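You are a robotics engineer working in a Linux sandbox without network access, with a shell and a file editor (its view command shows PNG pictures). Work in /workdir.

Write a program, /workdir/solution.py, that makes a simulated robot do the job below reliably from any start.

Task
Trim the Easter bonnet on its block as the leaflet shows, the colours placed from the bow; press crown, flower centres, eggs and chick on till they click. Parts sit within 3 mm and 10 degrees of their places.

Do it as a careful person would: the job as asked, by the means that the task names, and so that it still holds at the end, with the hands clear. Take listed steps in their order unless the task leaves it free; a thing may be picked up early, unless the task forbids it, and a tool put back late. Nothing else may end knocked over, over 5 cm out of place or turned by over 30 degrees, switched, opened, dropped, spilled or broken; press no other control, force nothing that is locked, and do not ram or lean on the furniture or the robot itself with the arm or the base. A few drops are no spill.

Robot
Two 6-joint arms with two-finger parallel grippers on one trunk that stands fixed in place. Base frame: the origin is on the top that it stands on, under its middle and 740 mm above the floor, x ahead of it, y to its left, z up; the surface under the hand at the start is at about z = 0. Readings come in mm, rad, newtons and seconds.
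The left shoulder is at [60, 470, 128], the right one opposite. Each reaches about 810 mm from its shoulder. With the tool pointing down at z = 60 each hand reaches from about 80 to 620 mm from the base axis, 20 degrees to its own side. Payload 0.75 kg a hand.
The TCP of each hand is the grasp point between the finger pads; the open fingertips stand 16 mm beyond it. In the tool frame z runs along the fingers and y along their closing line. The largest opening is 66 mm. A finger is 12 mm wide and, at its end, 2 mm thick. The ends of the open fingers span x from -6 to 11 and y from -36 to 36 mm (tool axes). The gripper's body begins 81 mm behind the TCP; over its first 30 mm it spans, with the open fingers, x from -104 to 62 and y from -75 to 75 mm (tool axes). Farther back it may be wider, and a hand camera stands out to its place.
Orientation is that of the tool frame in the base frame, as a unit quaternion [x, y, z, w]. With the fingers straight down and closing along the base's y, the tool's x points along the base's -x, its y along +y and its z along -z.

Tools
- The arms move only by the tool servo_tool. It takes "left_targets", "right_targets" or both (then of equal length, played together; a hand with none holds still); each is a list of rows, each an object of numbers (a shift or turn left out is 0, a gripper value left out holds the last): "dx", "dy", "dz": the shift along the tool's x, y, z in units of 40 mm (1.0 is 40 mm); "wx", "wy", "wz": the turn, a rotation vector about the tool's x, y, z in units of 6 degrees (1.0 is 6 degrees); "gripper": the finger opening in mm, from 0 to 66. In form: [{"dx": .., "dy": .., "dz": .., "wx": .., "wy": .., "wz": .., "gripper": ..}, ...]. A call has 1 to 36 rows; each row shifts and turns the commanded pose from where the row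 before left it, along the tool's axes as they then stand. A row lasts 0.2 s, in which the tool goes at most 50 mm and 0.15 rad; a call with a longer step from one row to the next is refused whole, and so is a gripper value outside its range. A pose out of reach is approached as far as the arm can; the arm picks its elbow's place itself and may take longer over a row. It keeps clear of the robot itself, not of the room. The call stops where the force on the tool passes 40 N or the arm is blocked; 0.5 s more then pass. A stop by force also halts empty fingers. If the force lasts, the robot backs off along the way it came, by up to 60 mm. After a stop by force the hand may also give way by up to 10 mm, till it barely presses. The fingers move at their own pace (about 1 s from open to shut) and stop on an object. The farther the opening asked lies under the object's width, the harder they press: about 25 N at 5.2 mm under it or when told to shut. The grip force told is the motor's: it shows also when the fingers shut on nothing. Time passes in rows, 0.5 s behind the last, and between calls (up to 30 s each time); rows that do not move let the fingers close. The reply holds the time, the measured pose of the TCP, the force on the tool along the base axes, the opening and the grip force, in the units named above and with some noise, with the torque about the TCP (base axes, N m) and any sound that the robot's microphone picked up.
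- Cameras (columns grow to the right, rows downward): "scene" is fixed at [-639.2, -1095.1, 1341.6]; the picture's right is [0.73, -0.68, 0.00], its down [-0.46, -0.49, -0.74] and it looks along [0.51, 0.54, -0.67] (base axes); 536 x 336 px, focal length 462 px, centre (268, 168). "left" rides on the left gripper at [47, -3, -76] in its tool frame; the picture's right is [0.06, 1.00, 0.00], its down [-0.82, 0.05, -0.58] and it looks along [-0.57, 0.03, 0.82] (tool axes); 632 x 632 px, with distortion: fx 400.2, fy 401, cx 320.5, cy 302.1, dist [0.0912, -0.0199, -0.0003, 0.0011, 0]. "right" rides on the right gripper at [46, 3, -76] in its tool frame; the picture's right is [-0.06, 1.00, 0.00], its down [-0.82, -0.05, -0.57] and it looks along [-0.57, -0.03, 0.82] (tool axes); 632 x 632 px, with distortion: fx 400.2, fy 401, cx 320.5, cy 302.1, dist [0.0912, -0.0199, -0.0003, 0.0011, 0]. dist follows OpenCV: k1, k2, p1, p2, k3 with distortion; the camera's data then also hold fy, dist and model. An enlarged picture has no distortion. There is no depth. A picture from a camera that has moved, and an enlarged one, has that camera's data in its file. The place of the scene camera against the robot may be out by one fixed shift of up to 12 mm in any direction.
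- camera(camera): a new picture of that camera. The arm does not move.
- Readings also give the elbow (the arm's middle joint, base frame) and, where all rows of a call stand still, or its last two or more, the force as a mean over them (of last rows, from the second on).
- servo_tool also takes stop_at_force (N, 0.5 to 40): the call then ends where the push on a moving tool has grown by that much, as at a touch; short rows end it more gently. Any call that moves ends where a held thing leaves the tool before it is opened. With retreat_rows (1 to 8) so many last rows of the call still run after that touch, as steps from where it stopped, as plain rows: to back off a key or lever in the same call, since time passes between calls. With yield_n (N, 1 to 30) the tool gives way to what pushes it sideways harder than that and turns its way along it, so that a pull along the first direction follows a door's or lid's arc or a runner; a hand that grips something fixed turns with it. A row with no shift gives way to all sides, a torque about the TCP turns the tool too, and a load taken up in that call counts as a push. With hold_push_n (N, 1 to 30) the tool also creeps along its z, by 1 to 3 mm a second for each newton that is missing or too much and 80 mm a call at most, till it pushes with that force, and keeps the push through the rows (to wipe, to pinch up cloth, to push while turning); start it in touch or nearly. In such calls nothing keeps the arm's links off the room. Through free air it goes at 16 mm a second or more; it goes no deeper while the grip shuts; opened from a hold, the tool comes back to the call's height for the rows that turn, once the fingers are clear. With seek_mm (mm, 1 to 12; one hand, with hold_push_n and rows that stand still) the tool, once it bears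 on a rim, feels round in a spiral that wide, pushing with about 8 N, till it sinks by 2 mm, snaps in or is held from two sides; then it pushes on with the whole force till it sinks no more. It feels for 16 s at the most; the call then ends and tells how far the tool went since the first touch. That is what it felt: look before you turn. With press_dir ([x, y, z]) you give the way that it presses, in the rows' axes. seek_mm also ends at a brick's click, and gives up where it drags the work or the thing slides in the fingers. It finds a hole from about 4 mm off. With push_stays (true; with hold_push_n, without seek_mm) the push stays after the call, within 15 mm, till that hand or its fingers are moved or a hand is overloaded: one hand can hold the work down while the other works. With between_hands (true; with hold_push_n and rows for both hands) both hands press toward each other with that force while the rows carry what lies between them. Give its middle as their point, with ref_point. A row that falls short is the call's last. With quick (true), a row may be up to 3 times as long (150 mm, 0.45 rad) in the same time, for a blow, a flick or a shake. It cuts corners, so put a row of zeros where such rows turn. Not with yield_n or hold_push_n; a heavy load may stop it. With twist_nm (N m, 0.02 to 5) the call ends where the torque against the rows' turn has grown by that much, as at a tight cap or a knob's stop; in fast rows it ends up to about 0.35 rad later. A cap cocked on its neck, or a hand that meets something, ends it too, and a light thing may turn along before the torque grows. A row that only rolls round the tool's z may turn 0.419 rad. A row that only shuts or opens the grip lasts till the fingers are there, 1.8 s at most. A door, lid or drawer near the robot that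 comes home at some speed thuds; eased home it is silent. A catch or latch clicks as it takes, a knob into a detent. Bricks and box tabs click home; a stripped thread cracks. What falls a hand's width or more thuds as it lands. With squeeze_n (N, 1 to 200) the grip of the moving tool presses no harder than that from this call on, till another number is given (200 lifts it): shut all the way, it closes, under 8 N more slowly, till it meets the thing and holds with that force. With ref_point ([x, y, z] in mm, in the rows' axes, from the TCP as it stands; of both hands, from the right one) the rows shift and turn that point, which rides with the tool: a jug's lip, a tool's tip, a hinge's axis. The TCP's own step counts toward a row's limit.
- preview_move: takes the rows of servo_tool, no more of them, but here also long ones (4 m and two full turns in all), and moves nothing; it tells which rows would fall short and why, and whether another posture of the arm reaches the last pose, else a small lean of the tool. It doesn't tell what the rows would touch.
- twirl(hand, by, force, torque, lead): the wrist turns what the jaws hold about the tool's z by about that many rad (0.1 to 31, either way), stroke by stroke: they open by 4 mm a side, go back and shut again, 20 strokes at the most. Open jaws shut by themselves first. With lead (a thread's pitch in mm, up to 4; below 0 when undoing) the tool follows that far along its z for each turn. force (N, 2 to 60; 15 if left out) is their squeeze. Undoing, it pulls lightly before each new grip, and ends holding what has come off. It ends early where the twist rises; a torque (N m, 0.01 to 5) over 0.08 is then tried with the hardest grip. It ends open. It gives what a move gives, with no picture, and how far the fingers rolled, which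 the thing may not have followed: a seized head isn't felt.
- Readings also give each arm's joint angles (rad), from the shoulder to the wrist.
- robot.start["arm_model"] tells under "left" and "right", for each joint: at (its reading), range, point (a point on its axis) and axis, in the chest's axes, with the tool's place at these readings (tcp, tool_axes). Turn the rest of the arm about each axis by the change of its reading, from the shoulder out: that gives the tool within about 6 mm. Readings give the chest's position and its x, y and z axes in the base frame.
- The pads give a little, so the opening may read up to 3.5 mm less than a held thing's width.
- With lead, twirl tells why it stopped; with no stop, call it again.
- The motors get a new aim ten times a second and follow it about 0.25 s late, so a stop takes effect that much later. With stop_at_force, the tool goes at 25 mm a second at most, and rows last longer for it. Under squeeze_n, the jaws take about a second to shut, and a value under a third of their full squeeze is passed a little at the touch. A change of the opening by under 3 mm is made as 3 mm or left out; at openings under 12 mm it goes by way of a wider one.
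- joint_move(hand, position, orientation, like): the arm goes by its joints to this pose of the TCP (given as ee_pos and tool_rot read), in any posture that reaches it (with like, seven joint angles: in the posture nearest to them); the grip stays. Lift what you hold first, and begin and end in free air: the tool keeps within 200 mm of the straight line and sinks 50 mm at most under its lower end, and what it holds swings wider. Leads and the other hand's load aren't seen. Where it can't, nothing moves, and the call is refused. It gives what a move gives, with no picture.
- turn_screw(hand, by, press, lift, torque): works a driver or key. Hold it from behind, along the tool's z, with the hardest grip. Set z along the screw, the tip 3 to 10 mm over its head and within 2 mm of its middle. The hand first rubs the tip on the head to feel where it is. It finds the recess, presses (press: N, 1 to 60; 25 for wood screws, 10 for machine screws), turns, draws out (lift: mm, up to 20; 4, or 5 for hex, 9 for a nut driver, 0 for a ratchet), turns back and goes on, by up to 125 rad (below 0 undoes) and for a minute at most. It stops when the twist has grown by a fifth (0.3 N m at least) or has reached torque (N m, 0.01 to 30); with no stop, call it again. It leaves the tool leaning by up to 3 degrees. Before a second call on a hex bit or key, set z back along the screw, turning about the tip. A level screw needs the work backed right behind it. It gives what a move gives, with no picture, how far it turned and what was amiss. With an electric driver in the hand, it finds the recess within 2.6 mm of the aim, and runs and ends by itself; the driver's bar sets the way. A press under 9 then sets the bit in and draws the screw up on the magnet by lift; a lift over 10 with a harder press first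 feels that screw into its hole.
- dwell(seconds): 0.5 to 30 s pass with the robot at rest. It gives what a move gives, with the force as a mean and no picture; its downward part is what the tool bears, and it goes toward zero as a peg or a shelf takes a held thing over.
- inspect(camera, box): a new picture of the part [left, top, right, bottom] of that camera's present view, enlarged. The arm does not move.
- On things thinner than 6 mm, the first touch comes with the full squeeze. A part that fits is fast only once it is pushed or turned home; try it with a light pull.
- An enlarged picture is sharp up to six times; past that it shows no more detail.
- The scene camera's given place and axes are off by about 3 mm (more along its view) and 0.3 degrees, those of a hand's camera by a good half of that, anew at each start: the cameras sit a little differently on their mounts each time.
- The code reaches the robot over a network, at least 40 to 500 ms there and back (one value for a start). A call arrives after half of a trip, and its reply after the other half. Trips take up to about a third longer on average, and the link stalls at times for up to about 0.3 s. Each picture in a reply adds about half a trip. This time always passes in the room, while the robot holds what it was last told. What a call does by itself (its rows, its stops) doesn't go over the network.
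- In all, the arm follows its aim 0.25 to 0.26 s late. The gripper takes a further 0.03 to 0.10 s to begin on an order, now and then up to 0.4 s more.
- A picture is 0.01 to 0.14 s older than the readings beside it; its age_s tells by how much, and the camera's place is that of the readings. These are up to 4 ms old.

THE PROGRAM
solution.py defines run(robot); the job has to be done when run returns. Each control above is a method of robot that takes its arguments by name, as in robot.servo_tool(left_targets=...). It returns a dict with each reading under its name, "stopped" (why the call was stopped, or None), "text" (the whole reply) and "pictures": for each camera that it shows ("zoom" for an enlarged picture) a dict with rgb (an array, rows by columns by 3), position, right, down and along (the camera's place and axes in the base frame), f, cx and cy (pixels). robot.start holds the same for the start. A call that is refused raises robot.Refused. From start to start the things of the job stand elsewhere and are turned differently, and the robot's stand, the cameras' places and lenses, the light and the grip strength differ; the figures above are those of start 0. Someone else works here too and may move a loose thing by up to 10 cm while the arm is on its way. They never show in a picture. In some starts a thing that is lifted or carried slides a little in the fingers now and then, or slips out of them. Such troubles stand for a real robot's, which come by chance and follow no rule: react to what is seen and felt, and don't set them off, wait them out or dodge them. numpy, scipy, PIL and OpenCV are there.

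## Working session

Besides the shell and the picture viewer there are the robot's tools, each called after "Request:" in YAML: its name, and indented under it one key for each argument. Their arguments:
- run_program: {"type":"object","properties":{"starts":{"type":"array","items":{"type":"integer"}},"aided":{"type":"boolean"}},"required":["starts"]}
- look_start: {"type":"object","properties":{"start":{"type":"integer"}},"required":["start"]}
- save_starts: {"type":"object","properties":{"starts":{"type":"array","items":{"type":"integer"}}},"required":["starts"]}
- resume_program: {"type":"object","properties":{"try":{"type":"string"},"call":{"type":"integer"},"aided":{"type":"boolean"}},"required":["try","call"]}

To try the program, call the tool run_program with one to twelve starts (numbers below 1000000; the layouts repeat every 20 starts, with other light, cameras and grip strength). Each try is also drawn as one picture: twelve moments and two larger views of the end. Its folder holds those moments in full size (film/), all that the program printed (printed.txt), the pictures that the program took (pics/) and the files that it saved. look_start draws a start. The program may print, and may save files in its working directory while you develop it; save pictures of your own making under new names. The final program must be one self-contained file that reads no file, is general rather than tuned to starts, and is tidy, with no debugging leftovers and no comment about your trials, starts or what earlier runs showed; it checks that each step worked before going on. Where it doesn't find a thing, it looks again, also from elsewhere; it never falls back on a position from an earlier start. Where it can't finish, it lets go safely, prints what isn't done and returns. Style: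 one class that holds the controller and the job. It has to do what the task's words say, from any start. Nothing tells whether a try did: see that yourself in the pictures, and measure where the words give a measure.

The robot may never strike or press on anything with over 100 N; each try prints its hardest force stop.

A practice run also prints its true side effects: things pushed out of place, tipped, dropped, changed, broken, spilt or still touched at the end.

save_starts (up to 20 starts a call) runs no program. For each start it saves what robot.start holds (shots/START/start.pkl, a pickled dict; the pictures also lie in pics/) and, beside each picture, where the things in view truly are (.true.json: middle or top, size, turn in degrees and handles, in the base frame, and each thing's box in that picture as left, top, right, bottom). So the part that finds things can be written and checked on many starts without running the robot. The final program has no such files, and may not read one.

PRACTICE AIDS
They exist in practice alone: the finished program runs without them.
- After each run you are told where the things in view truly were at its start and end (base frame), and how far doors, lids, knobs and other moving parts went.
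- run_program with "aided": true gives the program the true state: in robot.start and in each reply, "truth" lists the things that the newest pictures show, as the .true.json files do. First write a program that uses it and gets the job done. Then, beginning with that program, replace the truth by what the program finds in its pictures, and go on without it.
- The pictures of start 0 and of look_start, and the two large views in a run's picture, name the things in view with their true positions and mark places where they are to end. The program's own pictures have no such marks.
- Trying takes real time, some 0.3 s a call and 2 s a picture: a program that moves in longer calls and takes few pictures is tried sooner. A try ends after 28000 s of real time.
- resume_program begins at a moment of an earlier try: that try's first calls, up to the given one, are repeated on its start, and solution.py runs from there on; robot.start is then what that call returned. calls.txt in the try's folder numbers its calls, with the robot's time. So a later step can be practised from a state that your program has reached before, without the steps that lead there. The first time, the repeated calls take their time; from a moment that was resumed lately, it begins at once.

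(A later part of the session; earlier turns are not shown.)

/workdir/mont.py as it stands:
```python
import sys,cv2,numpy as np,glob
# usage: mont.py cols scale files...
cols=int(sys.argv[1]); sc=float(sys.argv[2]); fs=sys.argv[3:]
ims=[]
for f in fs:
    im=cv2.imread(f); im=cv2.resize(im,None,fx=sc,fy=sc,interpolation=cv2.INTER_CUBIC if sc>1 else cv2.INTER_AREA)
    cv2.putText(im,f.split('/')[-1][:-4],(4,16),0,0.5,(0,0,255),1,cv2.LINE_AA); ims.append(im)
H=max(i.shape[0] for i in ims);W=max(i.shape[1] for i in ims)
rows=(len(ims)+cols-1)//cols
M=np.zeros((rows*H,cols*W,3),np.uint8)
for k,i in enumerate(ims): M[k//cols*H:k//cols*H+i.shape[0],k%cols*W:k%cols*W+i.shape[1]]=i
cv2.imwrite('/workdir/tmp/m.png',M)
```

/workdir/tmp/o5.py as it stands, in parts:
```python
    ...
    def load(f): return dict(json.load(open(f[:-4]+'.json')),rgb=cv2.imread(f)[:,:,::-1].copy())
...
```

```bash
cd /workdir && grep -n "left_wall" -n src/*.py devjob.py
```

```text
src/40_space.py:62:    left_wall = GRID[smooth(free, (cv2.MORPH_OPEN, (9, 9)))][:, 1].max()
src/40_space.py:63:    heights[GRID[..., 1] > left_wall] = 900
src/40_space.py:70:    return heights, left_wall
```

```bash
cd /workdir && cat src/40_space.py && grep -n "chart_room" src/*.py
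```

```text
# ---------------------------------------------------------------- room to move

CELL, CORNER, CELLS = 2.5, np.array([-300., -900.]), (420, 760)
GRID = CORNER + CELL * np.stack(np.meshgrid(*map(np.arange, CELLS), indexing="ij"), -1)
TIERS = np.array([0, 5, 10, 17, 26, 40, 54, 68, 85, 105, 130, 170, 220, 290, 380, 600])
CLUTTER_HEIGHT, SLAT_HEIGHT, FOOT_HEIGHT, RACK_HEIGHT, RACK_PIN_HEIGHT = 68., 40., 32., 10., 17.
BACK = 480.     # beyond this x, what isn't bare table may be the standing leaflet


def paint(heights, points, height, combine=np.maximum):
    """Raise (or lower) the map to that height within the convex hull of the points."""
    hull = cv2.convexHull(np.float32((points[:, 1::-1] - CORNER[::-1]) / CELL))
    mask = cv2.fillConvexPoly(np.zeros(CELLS, np.uint8), np.int32(hull * 16), 1, shift=4) > 0
    heights[mask] = combine(heights[mask], height)


def smooth(mask, *passes):
    for operation, size in passes:
        mask = cv2.morphologyEx(np.uint8(mask), operation, np.ones(size))
    return mask > 0


def count_colours(views, things):
    """For each cell, in how many pictures it is bare, brown, anything but bare, behind a part, or wood a little higher up."""
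    ground, counts = np.dstack([GRID, np.zeros(CELLS)]), np.zeros((6, *CELLS), np.uint8)
    for view in views:
        sight = ground - view.frame[:3, 3]
        steep = (sight @ view.frame[:3, 2] > 0.6 * norm(sight)) & (view.frame[2, 3] > 0.35 * norm(sight))
        pixels, masked = project(view, ground[steep]), altered(view)
        for thing in things:
            hide(masked, SHAPES[thing.kind], thing.frame, 5)
        plain, labels = labels_at(view, pixels), labels_at(masked, pixels)
        above = labels_at(masked, project(view, ground[steep] + UP * SLAT_HEIGHT / 2))
        page = (labels_at(altered(view, label=view.glare), pixels) == 1) & (ground[steep, 0] > BACK)
        counts[:, steep] += [(plain == LABEL["table"]) & ~page, labels == LABEL["brown"],
                             ~np.isin(labels, [LABEL["table"], LABEL["dark"]]), labels != plain,
                             above == LABEL["wood"], above != LABEL["dark"]]
    return counts


def chart_room(views, things):
    """Height map of all that isn't a part of the job, by where the pictures show bare table; and the y of the left wall."""
    bare, brown, other, shaded, wood, seen = count_colours(views, things)
    free = smooth((bare > 0.1 * other) | (shaded > 0) & (other == 0), (cv2.MORPH_OPEN, (2, 2)), (cv2.MORPH_CLOSE, (2, 2)))
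    slats = smooth((wood > 0.6 * seen) & (wood > 1), (cv2.MORPH_OPEN, (2, 2)), (cv2.MORPH_DILATE, (5, 5)))
    heights = np.where(free, slats * SLAT_HEIGHT, CLUTTER_HEIGHT)
    strips = smooth((brown > 0.5 * other) & ~free, (cv2.MORPH_OPEN, (4, 4)), (cv2.MORPH_CLOSE, (1, 25)))
    count, blobs = cv2.connectedComponents(np.uint8(strips))
    for k in range(1, count):
        centre, sides, angle = cv2.minAreaRect(np.float32(GRID[blobs == k]))
        if 200 < max(sides) < 330 and 25 < min(sides) < 60 and centre[0] > 350:
            rack = standing([*centre, 0], angle * DEG + np.pi / 2 * (sides[1] > sides[0]))
            corners = np.array([[x, y, 0] for x in (-1, 1) for y in (-1, 1)])
            paint(heights, carry(rack, corners * [310 - max(sides) / 2, 28, 0]), RACK_HEIGHT, np.minimum)
            paint(heights, carry(rack, corners * [149, 19, 0]), RACK_HEIGHT)
            for along in np.arange(-2.5, 3) * 51.6:
                paint(heights, carry(rack, circle(1.5, 0, 8, (along, 0))), RACK_PIN_HEIGHT)
    wall = smooth((heights >= CLUTTER_HEIGHT) & (GRID[..., 0] > BACK), (cv2.MORPH_OPEN, (17, 5)))
    foot = np.min(np.where(wall, GRID[..., 0], 750), 0, keepdims=True)
    beyond = GRID[..., 0] - cv2.morphologyEx(foot, cv2.MORPH_OPEN, np.ones((1, 17)))
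    heights = np.where(beyond > -12, np.maximum(heights * (beyond < -5), 1.75 * (beyond + 16)), heights)
    left_wall = GRID[smooth(free, (cv2.MORPH_OPEN, (9, 9)))][:, 1].max()
    heights[GRID[..., 1] > left_wall] = 900
    for shoulder in SHOULDER.values():
        paint(heights, circle(135, 0, at=shoulder), FOOT_HEIGHT, np.minimum)
        paint(heights, circle(115, 0, at=shoulder), 140)    # the robot lets its hand come no nearer to the arm's foot
        paint(heights, circle(62, 0, at=shoulder), 170)
    paint(heights, circle(45, 0), 54)
    paint(heights, circle(22, 0), 900)
    return heights, left_wall


def distance_field(heights):
    """For each tier and cell, how far the nearest thing on the map is; below zero inside of one."""
    field = np.full((len(TIERS), *CELLS), 250, np.float32)
    for k, tier in enumerate(TIERS):
        solid = np.uint8(heights >= max(tier, 1))
        outside, inside = (cv2.distanceTransform(mask, cv2.DIST_L2, 5) for mask in (1 - solid, solid))
        level = np.maximum(CELL * (outside - inside - 0.5 + solid), np.where(solid, tier - heights, 0))
        for j in range(k, len(TIERS)):
            field[j] = np.minimum(field[j], np.hypot(np.maximum(level, 0), TIERS[j] - tier) if j > k else level)
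    return field


def posts_of(thing):
    """Upright cylinders (x, y, radius, top, foot) that hold the thing between them and reach down through the table."""
    form = SHAPES[thing.kind]
    if tilt(thing.frame) > 0.5:
        spine = carry(thing.frame, np.outer([0.3, 0.5, 0.7], UP * form.height))
        return np.array([(x, y, form.radius, levels(thing.kind, thing.frame).max(), -np.inf) for x, y, _ in spine])
    if thing.kind == "brim":
        rows = [(0, 0, 95, SHEET), (0, 0, 23.5, 17.4), (83, 0, 10, 7)]
        rows += [(*solid[-12:, :2].mean(0), 2.5, solid[-1, 2]) for solid in form.solids["darker"]]
    else:
        rows = {"block": [(0, 0, 78, BLOCK_TOP), (0, 0, 21, 67)], "crown": [(0, 0, 27.5, CROWN_TOP), (0, 0, 2.5, CROWN_PIN_TOP)]
                }.get(thing.kind, [(0, 0, form.radius, form.height)])
    rows = np.array(rows, float)
    tops = carry(thing.frame, rows[:, [0, 1, 3]])
    return np.c_[tops[:, :2], rows[:, 2], tops[:, 2] + rows[:, 2] * np.sin(tilt(thing.frame)), np.full(len(rows), -np.inf)]


def cell_of(points):
    return tuple(np.moveaxis(np.clip(np.rint((points[..., :2] - CORNER) / CELL).astype(int), 0, np.array(CELLS) - 1), -1, 0))


def hand_balls(opening):
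    """Balls (x, y, z, radius) in the tool frame that cover the hand, with more to spare the farther back they are."""
    balls = [(0, 0, -130, 50), (0, 0, -200, 55), (-102, 0, -102, 9), (-80, 0, -119, 26)]
    for side in (-1, 1):
        for back in (0, 5, 11, 19, 30, 44):
            section = finger_section(back) + [0, opening / 2, 0]
            points = [*section[1::2], section[1::2].mean(0), *(section[::2] if back < 10 else [])]
            balls += [(x, side * y, z, 0.08 * back) for x, y, z in points]
        balls += [(x, side * (opening / 2 + 20), -52, 18) for x in (-16, 18)]
        balls += [(0, side * 55, -92, 32), (0, side * 18, -92, 32)]
        balls += [(x, side * 10, z, 8) for x, z in ((42, -74), (60, -74), (60, -90))]
        balls += [(x, side * 28, z, 9) for x, z in ((-60, -102), (-81, -102), (-102, -102), (-102, -136))]
    return np.array(balls)


def clearance(room, points, radii=0.):
    """How far sets of balls stay off the things on the map and the posts."""
    row, column = cell_of(points)
    level = np.interp(points[..., 2], TIERS[:-1], np.arange(len(TIERS) - 1))
    below, above = (room.field[level.astype(int) + k, row, column] for k in (0, 1))
    free = below + (above - below) * (level % 1)
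    low, high = points.reshape(-1, 3).min(0) - 60, points.reshape(-1, 3).max(0) + 60
    for x, y, radius, top, foot in room.posts:
        if low[0] - radius < x < high[0] + radius and low[1] - radius < y < high[1] + radius and top > low[2]:
            out = np.hypot(points[..., 0] - x, points[..., 1] - y) - radius
            up = np.maximum(points[..., 2] - top, foot - points[..., 2])
            free = np.minimum(free, np.where((out > 0) & (up > 0), np.hypot(out, up), np.maximum(out, up)))
    return np.min(free - radii, -1)


def leeway_in(room, tools, balls):
    """How far the balls on a tool at these poses stay off all things and the table, which fingertips may come near."""
    if len(tools) > 1000:
        return np.concatenate([leeway_in(room, tools[k:k + 1000], balls) for k in range(0, len(tools), 1000)])
    points = carry(tools, balls[:, :3])
    return np.minimum(clearance(room, points, balls[:, 3]), np.min(points[..., 2] - balls[:, 3] + 5 * (balls[:, 3] < 3), -1))


src/40_space.py:41:def chart_room(views, things):
src/50_job.py:332:        self.heights, self.wall = chart_room(views, [thing for thing in self.things if thing.known != LOST])
```

```bash
cd /workdir && cat src/55_look.py
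```

```text
    def isolate(self, view, thing, placed=True):
        """The picture without the things that could be taken for this one by their colour, nor those in front of it."""
        brim, crown = self.the("brim"), self.the("crown")
        others = [other for other in self.things if other is not thing and other is not brim and other.known != LOST]
        alike = [other for other in others if is_colour(LABEL[other.sort[1]], thing.sort[1])]
        if thing.kind == "egg":
            alike = [other for other in alike if placed and not rides(thing, other)]
        if placed and thing.sort[1] not in ("white", "blue", "lilac"):
            view = altered(view, label=np.where(view.shadow, np.uint8(LABEL["table"]), view.label))
        masked = self.without(view, alike + [other for other in others if placed and screens(other, thing, view)])
        if thing.kind == "nest" and brim.step:
            masked.label = np.where(silhouette(view, RIM, brim.frame), view.label, masked.label)
        if thing.kind == "band" and crown.step:
            hide(masked, CROWN_HEAD, crown.frame)
        if placed and thing.kind != "block" and middle(thing.kind, thing.frame)[2] < 30:
            hide(masked, RIM if brim.step else BLOCK_FACE, shifted(self.the("block").frame, UP * (BLOCK_TOP - 2)))
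        return masked

    def look_at(self, place, distance, earlier=(), wish=None, ignored=()):
        """A clear picture of the place from that far: along other lines than the earlier views, or along the wished one."""
        room, hollow, options = self.room(), self.room(*ignored, hollow=True), []
        leans, rolls = np.meshgrid(np.arange(-30, 46, 15) * DEG, np.arange(-150, 151, 25) * DEG)
        for hand in HANDS:
            rot = downward(heading(place - SHOULDER[hand]), leans.ravel()) @ spin(2, rolls.ravel())
            sight = rot @ unit(np.array([-0.4, 0, 1]))
            tools = pose(place - sight * distance - rot @ self.mounts[hand][:3, 3], rot)
            q = self.solve(tools, hand)
            rays = place - sight[:, None, None] * np.arange(12, 100, 8)[:, None, None]
            blocked = np.clip((10 - clearance(hollow, rays)) / 8, 0, 1)
            cost = norm((q - self.q[hand]) * [1.5, 1.5, 1, 0.5, 0.5, 0.35]) + 3 * (hand != self.hand) + 1.5 * blocked.sum(1)
            cost += 0.2 / np.maximum(self.leeway(q, hand), 0.01) + 6 * np.maximum(sight[:, 2] + 0.8, 0)
            cost += sum(10 * np.maximum(0.7 - norm(sight - unit(place - view.frame[:3, 3])), 0) for view in earlier)
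            cost += 0 if wish is None else 10 * norm(sight - unit(wish))
            able = (self.leeway(q, hand) > 0.08) & (leeway_in(room, tools, hand_balls(WIDEST)) > 12)
            options += [(cost[k], hand, q[k]) for k in np.flatnonzero(able)]
        if not options and distance < 300:
            return self.look_at(place, distance + 50, earlier, wish, ignored)
        if options:
            _, hand, q = min(options, key=lambda option: option[0])
            self.use(hand)
            self.travel(q, WIDEST)
        return self.look()

    def refit(self, thing):
        """Find the resting thing anew from here, about as it was. False if it isn't seen so."""
        view, form, colour = self.isolate(self.look(), thing), SHAPES[thing.kind], thing.sort[1]
        starts = [thing.frame, search(view, form, colour, [thing.frame], 8)[1][0]]
        fits = [fit([view], form, colour, start, [4, 4, 1.2, 0.02, 0.02, 0.05], (12, 6, 4, 2.5, 2)) for start in starts]
        best = max((judge([view], thing.sort, found) for found in fits), key=lambda found: found.quality)
        self.note("refit", thing.kind, best.share, best.filled, gap(best.frame, thing.frame) * [1, 1, 1, 57, 57, 57], best.shown, round(tilt(best.frame) / DEG))
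        self.show(view, (thing.kind, best.frame))
        least = 0.33 if thing.kind in CUPS and lean_of(view.tool) > 0.45 else 0.5
        if best.quality < max(0.25, least - 0.1 * len(self.failed)):
            return False
        if not self.failed and belied(view, thing.kind, best.frame):
            return False
        thing.frame = best.frame
        return True

    def borne(self, thing, frame):
        """Whether the part can rest in that pose: not in the air, the table or a seated part, nor on the leaflet's page."""
        place, low = middle(thing.kind, frame), levels(thing.kind, frame).min()
        fall = min(low, clearance(self.room(thing), np.r_[place[:2], low][None]))
        taken = any(other.step and other.sort == thing.sort and norm(middle(other.kind, other.frame) - place) < 12
                    for other in self.things)
        return low > -12 and fall < 15 and not taken and self.heights[cell_of(place + [23, 0, 0])] <= CLUTTER_HEIGHT

    def inspect(self, thing, least=0.35):
        """Look at the thing from two sides, to learn just how it lies. False if it isn't there."""
        form, place, views = SHAPES[thing.kind], middle(thing.kind, thing.frame), []
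        for _ in range(2):
            view = self.look_at(place, 135 + 1.4 * form.radius, views, ignored=[thing])
            views.append(self.isolate(view, thing))
        found = examine(views, thing.sort, np.r_[place[:2], max(levels(thing.kind, thing.frame).min(), 0)], 28, tumbled=True)
        self.note(*(["inspect", thing.sort, found.share, found.filled, found.quality, middle(thing.kind, found.frame), round(tilt(found.frame) / DEG), levels(thing.kind, found.frame).min(), [self.show(view, (thing.kind, found.frame)) for view in views] and ""] if found else ["inspect none"]))
        if not found or found.quality < least or not self.borne(thing, found.frame):
            return False
        thing.frame, thing.known = found.frame, SURE
        if thing.kind == "chick" and tilt(thing.frame) < 0.4:
            self.face(thing, views)
        return True

    def face(self, chick, views):
        """Learn which way the standing chick looks, from a picture of its face."""
        for _ in range(4):
            view, frame = max(views, key=lambda view: toward_beak(view, chick.frame)[1]), chick.frame
            for slack in (0.01, 0.01, 0.06):
                frame, clearness = toward_beak(view, frame)
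                frame = fit([view], SHAPES["chick"], "gold", frame, [3, 3, 0.7, slack, slack, 0.001], (6, 4, 2.5, 2)).frame
            chick.frame, head = frame, carry(frame, HEAD[None])[0]
            self.note("face", len(views), clearness, heading(chick.frame[:3, 0]) / DEG, tilt(frame) / DEG)
            self.show(view, ("chick", chick.frame))
            if clearness > 0.35 and unit(view.frame[:3, 3] - head) @ frame[:3, 0] > 0.2:
                break
            earlier, wish = ([], -UP - 0.7 * frame[:3, 0]) if clearness > 0.2 else (views, None)
            views.append(self.look_at(head, 140, earlier, wish, [chick]))

    def sweep(self, place):
        """Pictures of the table round the place, then under the bonnet's brim, then all over."""
        views, block = [], self.the("block").frame[:3, 3]
        for _ in range(3):
            views.append(self.look_at(place, 290, views))
            yield views[-1]
        for way in circle(1, 0, 5):
            yield self.look_at(block + 85 * way + 20 * UP, 220, wish=-way - UP)
        for hand in sorted(HANDS, key=lambda hand: hand != self.hand):
            for where in LOOKOUTS:
                self.use(hand)
                self.travel(lookout(hand, *where), WIDEST)
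                yield self.look()

    def locate(self, thing):
        """Make sure of how the thing lies; if it isn't where it was, search for it."""
        if thing.known != LOST and self.inspect(thing):
            return
        thing.known, thing.sweeps, tried = LOST, thing.sweeps + 1, []
        sorts = [sort for sort in COUNT if sort[1] == thing.sort[1]]
        for view in self.sweep(np.r_[thing.frame[:2, 3], 20]):
            sightings = spot(self.isolate(view, thing, False), sorts, 0, True, self.the("block").frame[:3, 3])
            self.note("sweep", thing.sort, *[(found.sort[0], round(found.quality, 2), middle(found.sort[0], found.frame).round(), round(tilt(found.frame) / DEG)) for found in sightings])
            self.show(view, *[(found.sort[0], found.frame) for found in sightings])
            for found in sorted(sightings, key=lambda found: -found.quality):
                before = sum(clash(found, other) for other in tried)
                if found.sort == thing.sort and self.borne(thing, found.frame) and before < 3:
                    thing.frame = found.frame
                    if self.inspect(thing, 0.32 - 0.07 * before * (thing.kind != "egg")):
                        return self.unmap(thing)
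                    tried.append(found)
        raise RuntimeError(f"the {thing.sort[1]} {thing.kind} is nowhere to be seen")

    def unmap(self, thing):
        """Take the thing off the map, if it was put down there as clutter."""
        form, place = SHAPES[thing.kind], middle(thing.kind, thing.frame)
        if self.heights[cell_of(place)] == CLUTTER_HEIGHT:
            paint(self.heights, circle(form.radius + form.height, 0, at=place), levels(thing.kind, thing.frame).min(), np.minimum)
            self.field = distance_field(self.heights)

    def check_hold(self, view):
        """Find anew how the part sits in the fingers."""
        thing, local = self.held, altered(view, frame=self.mounts[self.hand])
        form, colour = SHAPES[thing.kind], thing.sort[1]
        if thing.kind in SOFT:
            form = squashed(form, thing.hold[1, :3], min(1, (self.opening[self.hand] + 1.7) / thing.width))

        def fitted(start, slack):
            return judge([local], thing.sort, fit([local], form, colour, start, slack, (12, 6, 4, 2.5, 2)), form)

        fits = [fitted(thing.hold, [2, 0.7, 1, 0.02, 0.08, 0.05])]
        if fits[0].quality < 0.8 * thing.hold_quality:
            pivot = pose(FINGERTIP - UP * 5)
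            swung = pivot @ pose(rot=spin(1, np.arange(-70, 71, 10) * DEG)) @ inv(pivot) @ thing.hold
            scores, starts = map(np.concatenate, zip(*(search(local, form, colour, [start], 10) for start in swung)))
            fits += [fitted(start, [4, 0.7, 4, 0.05, 0.15, 0.1]) for start in starts[np.argsort(-scores)[:4]]]
            self.note("searched")
        found = max(fits, key=lambda found: found.quality)
        self.note("hold", found.share, found.filled, gap(found.frame, thing.hold) * [1, 1, 1, 57, 57, 57], self.opening[self.hand])
        self.show(view, (form, view.tool @ found.frame))
        seen = self.opening[self.hand] > 0.4 * thing.width and found.filled > 0.35 and found.share > 0.3
        swung = thing.kind == "brim" and angle_between(found.frame, thing.hold) > 0.12
        if seen:
            thing.hold, thing.hold_quality = found.frame, found.quality
        if swung or not seen:
            thing.known = ROUGH
            raise RuntimeError("the part isn't in the fingers as it was")

    def move_bonnet(self, frame):
        """Take that for the brim's pose, and so for that of the block and all that sits on it."""
        self.the("brim").frame = frame
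        self.the("block").frame = pose(frame[:3, 3] * [1, 1, 0])
        for thing in self.things:
            if thing.step:
                thing.frame = self.seat(thing.step)

    def check_bonnet(self, views):
        """Find the brim on the block anew, near to where it was. False if the pictures don't show it there."""
        brim, held = self.the("brim"), [self.held] if self.held else []
        on_top = [thing for thing in self.things if thing.step and thing is not brim]
        frame = standing([*brim.frame[:2, 3], BLOCK_TOP], heading(brim.frame[:3, 0]))
        masked = [self.without(view, on_top + held) for view in views]
        rim = fit(masked, RIM, "straw", frame, BRIM_SLACK, (16, 8, 4, 2))
        form, frame = trimmed(brim, on_top), standing([*rim.frame[:2, 3], BLOCK_TOP], heading(frame[:3, 0]))
        masked = [self.without(view, [thing for thing in on_top if thing.kind in ("centre", "chick")] + held) for view in views]
        frame = frame @ pose(rot=spin(2, brim_turn(masked, form, frame)))
        found = fit(masked, form, "straw", frame, BRIM_SLACK, (6, 3, 2, 2))
        self.note("bonnet", rim.share, rim.points, gap(found.frame, brim.frame) * [1, 1, 1, 57, 57, 57], found.frame[2, 3])
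        self.show(views[-1], (form, found.frame), *([(self.held.kind, views[-1].tool @ self.held.hold)] if self.held else []))
        if rim.share > 0.4:
            self.move_bonnet(found.frame)
        return rim.share > 0.4

    def review(self):
        """Make sure of where the block stands, and of where the bow of the brim on it points."""
        block, brim, views = self.the("block"), self.the("brim"), []
        if not brim.step:
            return self.locate(block)
        for _ in range(5):
            view = self.look_at(brim.frame[:3, 3], 270, views)
            views.append(view)
            level = standing([*brim.frame[:2, 3], BLOCK_TOP], heading(brim.frame[:3, 0]))
            starts = level, search(view, RIM, "straw", [level], 110)[1][0]
            rims = [fit([view], RIM, "straw", start, BRIM_SLACK, (24, 12, 6, 3, 2)) for start in starts]
            rim = max(rims, key=lambda rim: rim.points)
            frame = toward_bow(view, rim.frame)
            self.note("review", rim.share, rim.points, frame is not None and gap(frame, brim.frame) * [1, 1, 1, 57, 57, 57])
            if frame is not None and rim.share > 0.3:
                self.move_bonnet(frame)
                if self.check_bonnet([view]):
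                    block.known = SURE
                    return
        if not self.the("crown").step:
            brim.step, brim.known = None, LOST
        raise RuntimeError("the brim and its bow aren't to be seen on the block")

    def in_place(self, thing, step):
        """Whether the part is where the step wants it, or needs only to be pressed down."""
        off = gap(thing.frame, self.seat(step, thing.frame))
        twisted = thing.kind in (*CUPS, "chick") and abs(off[5]) > min(5 + len(self.failed), 8) * DEG
        self.note("in_place", thing.kind, off * [1, 1, 1, 57, 57, 57])
        return (norm(off[:2]) < 4 and -4 < off[2] < (8 if thing.kind in CLICKING else 3)
                and tilt(thing.frame) < 8 * DEG and not twisted)

    def check_seat(self, thing, step):
        """Whether the part that was just let go is seen to sit in its place."""
        view, seat = self.look(), self.seat(step, thing.frame)
        if not self.check_bonnet([self.without(view, [thing])]):
            return False
        view = self.isolate(view, thing)
        found = fit([view], SHAPES[thing.kind], thing.sort[1], seat, [3, 3, 1.5, 0.05, 0.05, 0.2], (12, 6, 4, 2.5, 2))
        self.note("seat", thing.kind, judge([view], thing.sort, found).share, found.filled)
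        self.show(view, (thing.kind, found.frame))
        thing.frame = found.frame
        seen = judge([view], thing.sort, found).quality > 0.45 and not belied(view, thing.kind, found.frame)
        return seen and self.in_place(thing, step)

    def twist(self, view, thing):
        """Find anew how the seated leaf or flower stands on its stem. The turn that puts it right; zero if it doesn't show."""
        view, form, colour, seat = self.isolate(view, thing), SHAPES[thing.kind], thing.sort[1], self.seat(thing.step)
        starts = seat @ pose(rot=spin(2, np.arange(-25, 30, 10) * DEG))
        fits = [fit([view], form, colour, start, [2, 2, 1, 0.02, 0.02, 0.3], (8, 4, 2.5, 2)) for start in starts]
        found = max((judge([view], thing.sort, found) for found in fits), key=lambda found: found.quality)
        self.note("twist", thing.sort, found.share, found.filled, found.points, wrap(gap(found.frame, seat)[5], np.pi / 3) / DEG)
        self.show(view, (thing.kind, found.frame))
        if found.quality < 0.4:
            return 0.
        thing.frame = found.frame
        return wrap(gap(seat, found.frame)[5], np.pi / 3)

    def check_below(self, view, step):
        """Make sure that the part is still there on which this step's part is to lie."""
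        for thing in self.stack(step)[-1:]:
            share = coloured(self.without(view, [self.held]), thing.sort, thing.frame)
            self.note("below", thing.sort, share)
            if share is not None and share < 0.15:
                thing.step, thing.known = None, LOST
                raise RuntimeError(f"the {thing.sort[1]} {thing.kind} is gone from its place")
```

```bash
cd /workdir && cat src/50_job.py
```

```text
# ---------------------------------------------------------------- the job

# The leaflet's steps: the part, and the angle of its pin counter-clockwise from the bow (None: in the middle).
STEMS, PEGS = (80, 200, 320), (20, 140, 260)
STEPS = [(("brim", "straw"), None), (("crown", "straw"), None), (("band", "lilac"), None),
         *((("leaf", "green"), angle) for angle in STEMS),
         *((("large", colour), angle) for colour, angle in zip(("pink", "lilac", "purple"), STEMS)),
         *((("small", colour), angle) for colour, angle in zip(("purple", "white", "pink"), STEMS)),
         *((("centre", "gold"), angle) for angle in STEMS),
         *((("egg", colour), angle) for colour, angle in zip(("blue", "orange", "lime"), PEGS)),
         (("nest", "brown"), None), (("chick", "gold"), None)]
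# For each part: the height of its seat over the brim's underside, that of the tip it slips over, and its turn from the bow.
SEATS = {"brim": (0, 27.5, 0), "crown": (DECK, 27.5, 0), "band": (DECK, DECK + CROWN_TOP, 0),
         "leaf": (3.3, STEM_TOP, 30), "large": (6.4, STEM_TOP, 0), "small": (9.3, STEM_TOP, 30),
         "centre": (11.7, STEM_TOP, 0), "egg": (DECK, PEG_TOP, 0),
         "nest": (38.3, DECK + CROWN_PIN_TOP, 0), "chick": (41, DECK + CROWN_PIN_TOP, 0)}
# The parts that click home: the point where fingertips can press them, and how far apart the fingers are for that.
CLICKING = {"crown": (UP * CROWN_TOP, 28), "centre": (UP * 24, 0), "egg": (UP * 33.9, 0), "chick": (HEAD + UP * 9.4, 0)}
PATIENCE = 70    # actions that one step may take
MISHAPS = (RuntimeError, ValueError, cv2.error)
BRIM_SLACK = [5, 5, 1, 0.006, 0.006, 0.1]
# Places to look from: bearing and distance from the shoulder, height, and the tool's lean, roll and sideways lean.
HOME = (10, 300, 300, 0, 0, 0)
LOOKOUTS = [(10, 300, 310, -8, 0, 0), (35, 290, 310, -8, 0, 0), (60, 300, 300, -10, 30, 10), (85, 330, 290, -5, -30, -10),
            (85, 460, 230, 0, 60, 0), (65, 480, 220, 0, -70, 20), (50, 420, 260, -5, -110, 0), (45, 380, 250, -10, 70, -25),
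            (20, 350, 280, -5, 120, 0), (10, 330, 300, 0, 90, 0), (10, 400, 260, -5, 60, 0), (40, 460, 260, 25, 0, 0)]
RUN_IN = 11.
ROW_UNITS = np.repeat([40, 6 * DEG], 3)
SAG = np.array([0, -2.65, -2.5, -12, -12, 0]) / 1000     # how far each joint's aim has to lead it for each N m of weight,
STICK = np.array([4.8, 2.5, 7.2, 1.8, 1.8, 4]) / 1000       # how far to overcome its friction,
DRAG = np.array([0, 1.3, 0, 0, 0, 0]) / 1000            # and how much that grows with the weight


def lookout(hand, bearing, distance, height, lean, roll, side):
    """Joint angles for a place to look from; the left arm's are mirrored."""
    bearing, roll, side = np.array([bearing, roll, side]) * DEG * (-1 if hand == "left" else 1)
    rot = spin(2, bearing) @ spin(0, side) @ downward(0, lean * DEG) @ spin(2, roll)
    return joints(hand, pose(SHOULDER[hand] * [1, 1, 0] + spin(2, bearing) @ [distance, 0, height], rot))


def read_tool(reply, hand):
    return pose(reply[hand + "_ee_pos"], Rotation.from_quat(reply[hand + "_tool_rot"]).as_matrix())


def seat_of(step, brim):
    (kind, _), angle = step
    height, _, twist = SEATS[kind]
    place = spin(2, (angle or 0) * DEG) @ [ORBIT * (angle is not None), 0, height]
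    return brim @ standing(place, twist * DEG)


class Milliner:
    """Drives both arms and trims the bonnet."""

    def __init__(self, robot):
        self.robot = robot
        self.q, self.command, self.opening, self.given_mounts, self.tables = {}, {}, {}, {}, {}
        self.errors = {hand: np.zeros(len(ERROR_SPREAD)) for hand in HANDS}
        self.things, self.failed, self.heights, self.field, self.wall = [], [], None, None, np.inf
        self.checks = [(("flower", colour), angle) for (kind, colour), angle in STEPS if kind == "large"]
        self.adrift = set()     # the hands whose aim isn't known exactly since a stop
        self.hand, self.held, self.clicked, self.mishap = "left", None, False, None
        self.read(robot.start)
        for hand in HANDS:
            self.command[hand] = read_tool(robot.start, hand)
            self.given_mounts[hand] = inv(self.command[hand]) @ given_frame(robot.start["pictures"][hand])
        self.mounts = dict(self.given_mounts)

    def note(self, *words):
        pass

    def show(self, *words):
        pass

    # ------------------------------------------------------------ moving

    def listen(self, reply):
        for sound in re.findall("snap|click|pop", str(reply.get("heard"))):
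            self.clicked = sound != "pop"

    def read(self, reply):
        self.reply = reply
        self.listen(reply)
        for hand in HANDS:
            self.q[hand] = joints(hand, read_tool(reply, hand))
            self.opening[hand] = reply[hand + "_grip_width"]

    def tool(self):
        return true_tool(self.hand, self.q[self.hand], self.errors[self.hand])

    def solve(self, tools, hand=None):
        return true_joints(hand or self.hand, tools, self.errors[hand or self.hand])

    def leeway(self, q, hand=None):
        """Below zero, these joint angles are out of reach."""
        return leeway(hand or self.hand, q, self.wall)

    def near(self, tool):
        """Joint angles for that pose, with the tool leaning outward as much as it takes to reach it."""
        axis = np.cross(tool[:3, 3] - SHOULDER[self.hand], UP)
        q = self.solve(np.array([nudged(tool, np.r_[0, 0, 0, axis / norm(axis) * lean * DEG]) for lean in range(0, 30, 3)]))
        return q[np.argmax(np.minimum(self.leeway(q), 0.04))]

    def play(self, aims, opening=None, may_stop=False, **options):
        """Send the working arm's aim through these poses, one a row. False if it was stopped, where that may be."""
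        hand, ends, aims = self.hand, [self.command[self.hand], *aims], []
        for start, end in zip(ends, ends[1:]):
            step = gap(end, start)
            aims += [*between(start, end, 2 + int(max(norm(step[:3]) / 45, norm(step[3:]) / 0.14)))[1:]]
        for first in range(0, len(aims), 36):
            rows, command = [], self.command[hand]
            for tool in aims[first:first + 36]:
                step = gap(inv(command) @ tool, pose())
                step = np.r_[step[:3].round(1), step[3:].round(3)]
                command = command @ nudged(pose(), step)
                rows.append(dict(zip(("dx", "dy", "dz", "wx", "wy", "wz"), (step / ROW_UNITS).tolist())))
            if opening is not None:
                rows[0]["gripper"] = float(np.clip(opening, 0, WIDEST))
            self.read(self.robot.servo_tool(**{hand + "_targets": rows}, **options))
            self.command[hand] = links(hand, self.q[hand])[0] if self.reply["stopped"] else command
            if self.reply["stopped"] or "out of reach" in self.reply["text"]:
                self.adrift.add(hand)
            if self.reply["stopped"] and not may_stop:
                raise RuntimeError(self.reply["stopped"])
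            if self.reply["stopped"]:
                return False
        return True

    def follow(self, path, pace, opening=None, **options):
        """Move along a joint path at that many mm a row, leading the soft joints by what weight and friction take."""
        if self.leeway(path).min() < -0.1:
            raise RuntimeError("the way is out of reach")
        walked = np.r_[0, np.cumsum(strides(self.hand, path))]
        ease = 0.3 * (walked[-1] > 2 * pace)
        count = int(np.ceil(walked[-1] / pace * (1 + ease)))
        shares = np.arange(1, count + 1) / count
        shares = shares - ease * np.sin(2 * np.pi * shares) / (2 * np.pi)
        rows = np.array([np.interp(shares * walked[-1], walked, joint) for joint in path.T]).T
        ways = np.clip(np.diff(rows, axis=0, prepend=path[:1]) * count / 0.001, -1, 1)
        rows, ways = np.vstack([rows, rows[-1], rows[-1], rows[-1]]), np.vstack([ways, ways[-1], ways[-1], np.zeros(6)])
        weight = gravity(self.hand, rows)
        return self.play(links(self.hand, rows + SAG * weight + ways * (STICK + DRAG * np.abs(weight)))[0], opening, **options)

    def glide(self, tool, pace=10., opening=None, **options):
        """Move the TCP straight to that pose."""
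        return self.follow(self.solve(between(self.tool(), tool)), pace, opening, **options)

    def shift(self, steps, **options):
        """Shift the aim by these steps, one a row, without turning it; the joints then trail it steadily."""
        return self.play(shifted(self.command[self.hand], np.cumsum(steps, 0)), **options)

    def sink(self, depth, pace=2.5, **options):
        count = int(np.ceil(abs(depth) / pace))
        return self.shift([-UP * depth / count] * count, **options)

    def lower(self, tool, beyond=0.):
        """Sink to the height of that pose or till something is in the way. How much is left to go."""
        left = self.tool()[2, 3] - tool[2, 3]
        for limit in (np.inf, 3, 3, 3):
            depth = min(left + beyond, limit)
            if depth < 0.8:
                break
            self.sink(depth)
            before, left = left, self.tool()[2, 3] - tool[2, 3]
            if before - left < 0.25 * depth:
                break
        return left

    def relax(self):
        self.glide(self.tool(), may_stop=True)

    def alight(self, tool, beyond=0.):
        """Lower the hand to that pose and let it rest; again if the joints have stuck or slipped. How much is left to go."""
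        for _ in range(3):
            if self.tool()[2, 3] < tool[2, 3]:
                self.note("TOO LOW", self.tool()[2, 3] - tool[2, 3])
                self.sink(-10)
            left = self.lower(tool, beyond)
            self.relax()
            if left > 3 or -2 - beyond < self.tool()[2, 3] - tool[2, 3] < 2:
                break
        return left

    def settle(self, tool, point=FINGERTIP, tolerance=0.5):
        """Come down to that pose from above, and again with a better aim till that point of the tool is in its place."""
        self.glide(shifted(tool, UP * RUN_IN))
        q, arm = self.q[self.hand], (tool[:3, 3] - SHOULDER[self.hand]) * [1, 1, 0]
        trail = gap(*links(self.hand, q + np.outer([1, 0], STICK * [0, 1, 1, 0, -1, 0]))[0])[:3]
        self.shift([(trail - UP * RUN_IN) / 5] * 5)
        for attempt in range(7):
            off = (carry(tool, point[None]) - carry(self.tool(), point[None]))[0]
            if norm(off * [1, 1, 0.25]) < tolerance * (1 + attempt / 10):
                break
            swing = np.cross(UP, arm)
            swing *= STICK[0] * np.clip(swing @ off / norm(arm) / 0.4, -1, 1)
            descent = np.outer([0.3, 0.25, 0.2, 0.15, 0.1], -UP * RUN_IN)
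            self.shift([UP * RUN_IN + 0.8 * off + swing, 0 * UP, 0 * UP, -swing, *descent])
        self.note("settled", attempt, off)

    def rise(self, height, pace=8.):
        self.follow(np.array([self.near(shifted(self.tool(), UP * lift)) for lift in np.linspace(0, height, 6)]), pace)

    def set_fingers(self, opening, rows=1, **options):
        return self.play(self.command[self.hand][None].repeat(rows, 0), opening, True, **options)

    def grip(self, width=0.):
        """Shut the fingers hard, or with just the force that pinches a soft part to that width."""
        for force in (1, 1.5, 2, 2.5, 3, 4, 5) if width else [200]:
            self.set_fingers(0, 6 if width else 2, squeeze_n=force)
            if width and self.opening[self.hand] <= width:
                break

    def room(self, *ignored, hollow=False, give=4.5):
        """All that is in the way but these things, and how far fingers may crowd it; if hollow, it's free under the brim."""
        posts = [np.zeros((0, 5))]
        for thing in self.things:
            if thing.known != LOST and all(thing is not other for other in (*ignored, self.held)):
                posts.append(posts_of(thing))
                if hollow and thing.step and thing.kind == "brim":
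                    posts[-1][0, 3:] = BLOCK_TOP + 3, BLOCK_TOP - 9
        return SimpleNamespace(field=self.field, posts=np.vstack(posts), give=give)

    def headroom(self, path, opening=0.):
        """How far the hand and what it holds stay off all things, at each of these joint angles."""
        balls = hand_balls(max(opening, self.opening[self.hand]))
        if self.held:
            points = carry(self.held.hold, part_points(self.held.kind))
            balls = np.vstack([balls, np.c_[points, np.zeros(len(points))]])
        return leeway_in(self.room(), true_tool(self.hand, path, self.errors[self.hand]), balls)

    def route(self, goal, opening):
        """The best joint path to these joint angles: lifted and drawn in to clear the room; a held part goes up first."""
        hand = self.hand
        ends = np.array([self.q[hand], goal])
        tools, best = true_tool(hand, ends, self.errors[hand]), (np.inf, None)
        inward = (SHOULDER[hand] - tools[:, :3, 3]) * [1, 1, 0]
        for level, pull in ((level, pull) for level in (0, 60, 85, 110, 140, 180, 240) for pull in (0, 0.1, 0.25)):
            lifted = shifted(tools, np.maximum(level - tools[:, 2, 3:], 0) * UP + pull * inward)
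            corners = np.vstack([ends[0], self.solve(lifted) if level or pull else ends, ends[1]])
            if np.isnan(corners).any():
                continue
            path = np.vstack([np.linspace(a, b, n, endpoint=False) for a, b, n in zip(corners, corners[1:], (8, 50, 8))] + [goal])
            free, steps = self.headroom(path, opening), strides(hand, path)
            walked = np.r_[0, np.cumsum(steps)]
            wanted = np.minimum(14, np.minimum(free[0] + 0.3 * walked, free[-1] + 0.3 * (walked[-1] - walked)))
            cost = walked[-1] + 40 * max(0, np.max(wanted - free)) ** 2
            cost += 5 * max(0, tools[1, 2, 3] - max(level, tools[0, 2, 3])) * bool(self.held)
            cost += 1e7 * max(0, min(0, self.leeway(ends).min()) - 0.01 - self.leeway(path).min())
            best = min(best, (cost, path), key=lambda pair: pair[0])
        self.note("route", round(best[0]), round(strides(hand, best[1]).sum()))
        return best[1]

    def travel(self, goal, opening=None):
        """Go to these joint angles, clear of all things."""
        if self.leeway(goal) < -0.05:
            raise RuntimeError("the place is out of reach")
        if self.hand in self.adrift:
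            self.jump(self.q[self.hand] if self.leeway(self.q[self.hand]) > -0.1 else lookout(self.hand, *HOME))
        self.follow(self.route(goal, opening or 0), 20 if self.held else 26, opening)
        if norm(links(self.hand, goal)[0][:3, 3] - self.reply[self.hand + "_ee_pos"]) > 40:
            self.adrift.add(self.hand)
            raise RuntimeError("the arm didn't get there")
        q = self.q[self.hand]
        if norm(gap(self.command[self.hand], links(self.hand, q + SAG * gravity(self.hand, q))[0])[:3]) > 6:
            self.note("DRIFT", gap(self.command[self.hand], links(self.hand, q + SAG * gravity(self.hand, q))[0])[:3])
            self.jump(goal)

    def jump(self, q):
        """Let the robot itself take the arm to these joint angles, which gives it a known aim."""
        hand = self.hand
        aim = links(hand, q + SAG * gravity(hand, q))[0]
        like = np.insert(q * ([-1, 1, 1, -1, 1, -1] if hand == "left" else 1), 2, 0)
        self.read(self.robot.joint_move(hand=hand, position=aim[:3, 3].tolist(), like=like.tolist(),
                                        orientation=Rotation.from_matrix(aim[:3, :3]).as_quat().tolist()))
        self.command[hand] = aim
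        self.adrift.discard(hand)

    def use(self, hand):
        """Let this hand do the work, with the other one out of its way."""
        if hand != self.hand:
            self.travel(lookout(self.hand, *HOME))
            self.hand = hand

    # ------------------------------------------------------------ looking

    def picture(self):
        reply = self.robot.camera(camera=self.hand)
        self.listen(reply)
        return reply["pictures"][self.hand]

    def view_of(self, hand, picture):
        view = make_view(picture, self.tables[hand])
        view.hand, view.q = hand, joints(hand, view.frame @ inv(self.given_mounts[hand]))
        return view

    def place_view(self, view):
        view.tool = true_tool(view.hand, view.q, self.errors[view.hand])
        view.frame = view.tool @ self.mounts[view.hand]
        own = fingers(self.opening[view.hand], (0, 20, 40, 60, 85))
        view.shadow = (view.label == LABEL["dark"]) & (cv2.dilate(silhouette(view, own, view.tool), np.ones((15, 15))) == 0)
        hide(view, own, view.tool)
        return view

    def look(self):
        return self.place_view(self.view_of(self.hand, self.picture()))

    def survey(self):
        """Look the table over with both hands; from that, learn the arms' errors, the things' places and the room."""
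        for self.hand in HANDS[::-1]:
            self.jump(lookout(self.hand, *HOME))
        views = []
        for self.hand in HANDS:
            pictures = []
            for place in [*LOOKOUTS, HOME]:
                self.follow(np.linspace(self.q[self.hand], lookout(self.hand, *place), 20), 26)
                pictures += [self.picture()] if place != HOME else []
            self.tables[self.hand] = table_colour(pictures)
            own = [self.view_of(self.hand, picture) for picture in pictures]
            self.mounts[self.hand] = mount_by_fingers(own, self.mounts[self.hand], WIDEST)
            views += [self.place_view(view) for view in own]
        plain = [sort for sort in COUNT if sort[0] not in ROLLING]
        for doubt, sorts in ((1., [sort for sort in plain if sort[0] in ("block", "brim", "large", "leaf")]), (0.2, plain)):
            sightings = [found for view in views for found in spot(view, sorts, doubt)]
            sure = [found for found in sightings if found.quality > 0.6 and found.bare > 0.4 and found.shown > 0.45]
            self.errors = calibrate(sure, self.mounts, self.errors)
            local = [inv(found.view.frame) @ found.frame for found in sightings]
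            views = [self.place_view(view) for view in views]
            for found, frame in zip(sightings, local):
                found.frame = found.view.frame @ frame
        sightings += [found for view in views for found in spot(view, [sort for sort in COUNT if sort[0] in ROLLING])]
        self.things = gather(sightings, views)
        self.heights, self.wall = chart_room(views, [thing for thing in self.things if thing.known != LOST])
        self.field = distance_field(self.heights)

    def the(self, kind):
        return next(thing for thing in self.things if thing.kind == kind)

    def without(self, view, things):
        """The picture with these things blotted out."""
        view = altered(view)
        for thing in things:
            hide(view, SHAPES[thing.kind], view.tool @ thing.hold if thing is self.held else thing.frame, 4)
        return view
```

```bash
cd /workdir && cat devjob.py | head -80; ls runs/073_start109 runs/073_start49; head -40 runs/073_start109/printed.txt
```

```text
import pickle,os,time,glob,traceback
np.set_printoptions(precision=2,suppress=True,linewidth=200)
class Cap(BaseException): pass
class Tap:
    def __init__(s,robot): s.robot=robot;s.n=0;s.start=robot.start;s.time=0;s.truth=None;s.odd=None;s.Refused=robot.Refused;s.cap=1e9;s.t0=time.time();s.real=1e9
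    def __getattr__(s,name):
        def call(**kw):
            if s.time>s.cap or time.time()-s.t0>s.real: raise Cap()
            r=getattr(s.robot,name)(**kw);s.n+=1;s.time=r.get('time_s',s.time)
            if r.get('truth'): s.truth=r['truth']
            odd=[l for l in r['text'].split('\n') if l.strip() and 'joints allow' not in l and 'stops so far' not in l and not l.startswith(('left_','right_','time_s','chest','truth'))]
            if odd and name!='camera' and odd!=s.odd: print(f'  [{s.n}] TEXT',str(odd)[:300],[k for k in r if not k.startswith(('left','right','time_s','chest','truth','text','stopped','pictures'))])
            if name!='camera': s.odd=odd
            return r
        return call
def draw(view,fits,scale=1):
    im=cv2.resize(np.clip(view.rgb[:,:,::-1]/SHADES,0,255).astype(np.uint8),None,fx=scale,fy=scale,interpolation=cv2.INTER_CUBIC)
    for form,frame,*txt in fits:
        P=[outline(view,s,frame)[0] for s in form.solids.values()]+[r[0][facing(view,r,frame)] for r in form.creases]
        for u in project(view,carry(frame,np.vstack(P))): cv2.circle(im,tuple(int(v) for v in np.clip((u+.5)*scale,-999,9999)),0,(0,0,255),-1)
    return im
class Dev(Milliner):
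    def __init__(s,robot,ck=None):
        c=Tap(robot)
        if ck:
            s.__dict__.update(pickle.load(open(ck,'rb')));s.robot=c;c.n=s.calls;s.clicked=False;s.field=distance_field(s.heights);patch(s);s.read(robot.start if 'left_ee_pos' in robot.start else s.reply)
        else: super().__init__(c)
    def note(s,*w):
        if w[0]=='route' and w[1]<w[2]+5: return
        if w[0]=='MISHAP':
            s.mishaps=getattr(s,'mishaps',0)+1;w=(*w,'@',' < '.join(f'{f.name}:{f.lineno}' for f in traceback.extract_tb(w[1].__traceback__)[::-1]))
        print(f'[{s.robot.n} {s.robot.time:.0f}s {s.hand[0]}]',*[np.round(x,2) if isinstance(x,(float,np.ndarray)) else x for x in w])
    def save(s,tag=''):
        s.calls=s.robot.n;d={k:v for k,v in s.__dict__.items() if k not in('robot','field')};d['reply']={k:v for k,v in s.reply.items() if k!='pictures'}
        d['heights']=np.float32(s.heights)
        pickle.dump(d,open(f'ck_{s.calls}.pkl','wb'));s.note('checkpoint',tag)
    def look(s):
        p=s.picture();v=s.place_view(s.view_of(s.hand,p));v.n=s.robot.n
        pickle.dump(dict(pic={k:x for k,x in p.items() if k!='rgb'},png=cv2.imencode('.png',p['rgb'])[1],hand=s.hand,opening=dict(s.opening),things=s.things,held=s.held,truth=s.robot.truth),open(f'v_{v.n}.pkl','wb'))
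        return v
    def show(s,view,*fits):
        cv2.imwrite(f'd_{view.n}.jpg',draw(view,[(SHAPES[k] if isinstance(k,str) else k,f) for k,f in fits]),[cv2.IMWRITE_JPEG_QUALITY,92])
    def tick_off(s,thing,step):
        super().tick_off(thing,step);s.save()
def patch(m):
    if not hasattr(m,'failed'): m.failed=[]
    m.held=getattr(m,'held',None);m.mishap=None
    m.adrift=getattr(m,"adrift",set());m.wall=getattr(m,"wall",None) or GRID[0,(m.heights==900).all(0),1].min()
    for t in m.things:
        t.sweeps=getattr(t,"sweeps",0);t.misses=getattr(t,"misses",0)
        if not hasattr(t,'known'): t.known=ROUGH if t.kind in ROLLING else SURE
    for sort,count in COUNT.items():
        m.things+=[part(sort,pose([300,0,0]),LOST) for _ in range(count-sum(t.sort==sort for t in m.things))]
    if not hasattr(m,'checks'): m.checks=[(("flower",c),a) for (k,c),a in STEPS if k=="large"]
runs/073_start109:
calls.txt
ck_54.pkl
film
film.png
pics
printed.txt
solution.py

runs/073_start49:
calls.txt
ck_54.pkl
film
film.png
pics
printed.txt
solution.py
{'left': array([-1.11,  0.64,  0.63, -0.  ,  1.9 , -1.1 ]), 'right': array([ 0.63, -0.2 ,  1.4 ,  0.  ,  1.96,  0.62])}
  [1] TEXT ['head pan, tilt: [0.248, 1.101]'] ['head pan, tilt']
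[54 148s r] checkpoint survey
                                                                                                                                                                                                                                                                                                                                                                                                                                                                                                                                                                                                                                                                                                                                                                                                                                                                                                                                                                                                                                                                                                                                                                                                                                                                                                                                                                                                                                                                                                                                                                                                                                                                                                                                                                                                                                                                                                                                                                                                                                                                                                                                                                                                                                                                                                                                                                                                                                                                  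                                                                                                                                                                                                                                                                                                                                                                                                                                                                                                                                                                                                                                                                                                                                                           END True None [(('egg', 'orange'), 999), (('egg', 'lime'), 999), (('centre', 'gold'), 64)] err [3.2 6.1] wall 860.0 mount [2.6 0.2 0.6] [ 3.   0.1 -0.7] table [111. 121. 123.] [ 80.  90. 100.] burnt 0.02 0.0
```

```bash
cd /workdir && cat > tmp/hm.py <<'E'
import pickle,sys,numpy as np,cv2
ims=[]
for f in sys.argv[1:]:
    d=pickle.load(open(f,'rb'));h=d['heights']
    im=cv2.applyColorMap(np.uint8(np.clip(h/140*255,0,255)),cv2.COLORMAP_JET)[::-1,::-1]
    ims.append(im)
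cv2.imwrite('tmp/m.png',np.vstack(ims))
E
python tmp/hm.py runs/073_start109/ck_54.pkl runs/073_start49/ck_54.pkl; grep -n "def leeway" -A16 src/10_kin.py
```

```text
(no output)
```

View /workdir/tmp/m.png

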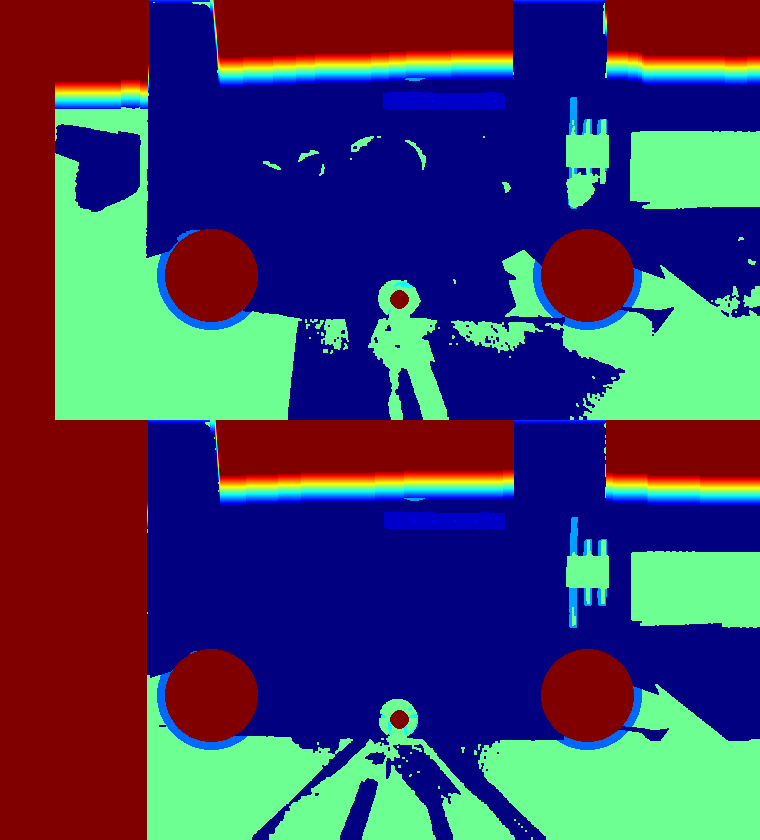

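```bash
cd /workdir && ls runs/073_start109/pics | head -60; python mont.py 3 0.6 $(ls runs/073_start109/pics/*left.png | sed -n '2,4p') $(ls runs/073_start109/pics/*right.png | sed -n '2,4p')
```

```text
000_left.json
000_left.png
000_right.json
000_right.png
000_scene.json
000_scene.png
005_left.json
005_left.png
007_left.json
007_left.png
010_left.json
010_left.png
013_left.json
013_left.png
016_left.json
016_left.png
019_left.json
019_left.png
021_left.json
021_left.png
026_left.json
026_left.png
029_left.json
029_left.png
031_left.json
031_left.png
034_left.json
034_left.png
037_left.json
037_left.png
041_right.json
041_right.png
043_right.json
043_right.png
046_right.json
046_right.png
049_right.json
049_right.png
052_right.json
052_right.png
055_right.json
055_right.png
057_right.json
057_right.png
061_right.json
061_right.png
064_right.json
064_right.png
066_right.json
066_right.png
068_right.json
068_right.png
071_right.json
071_right.png
```

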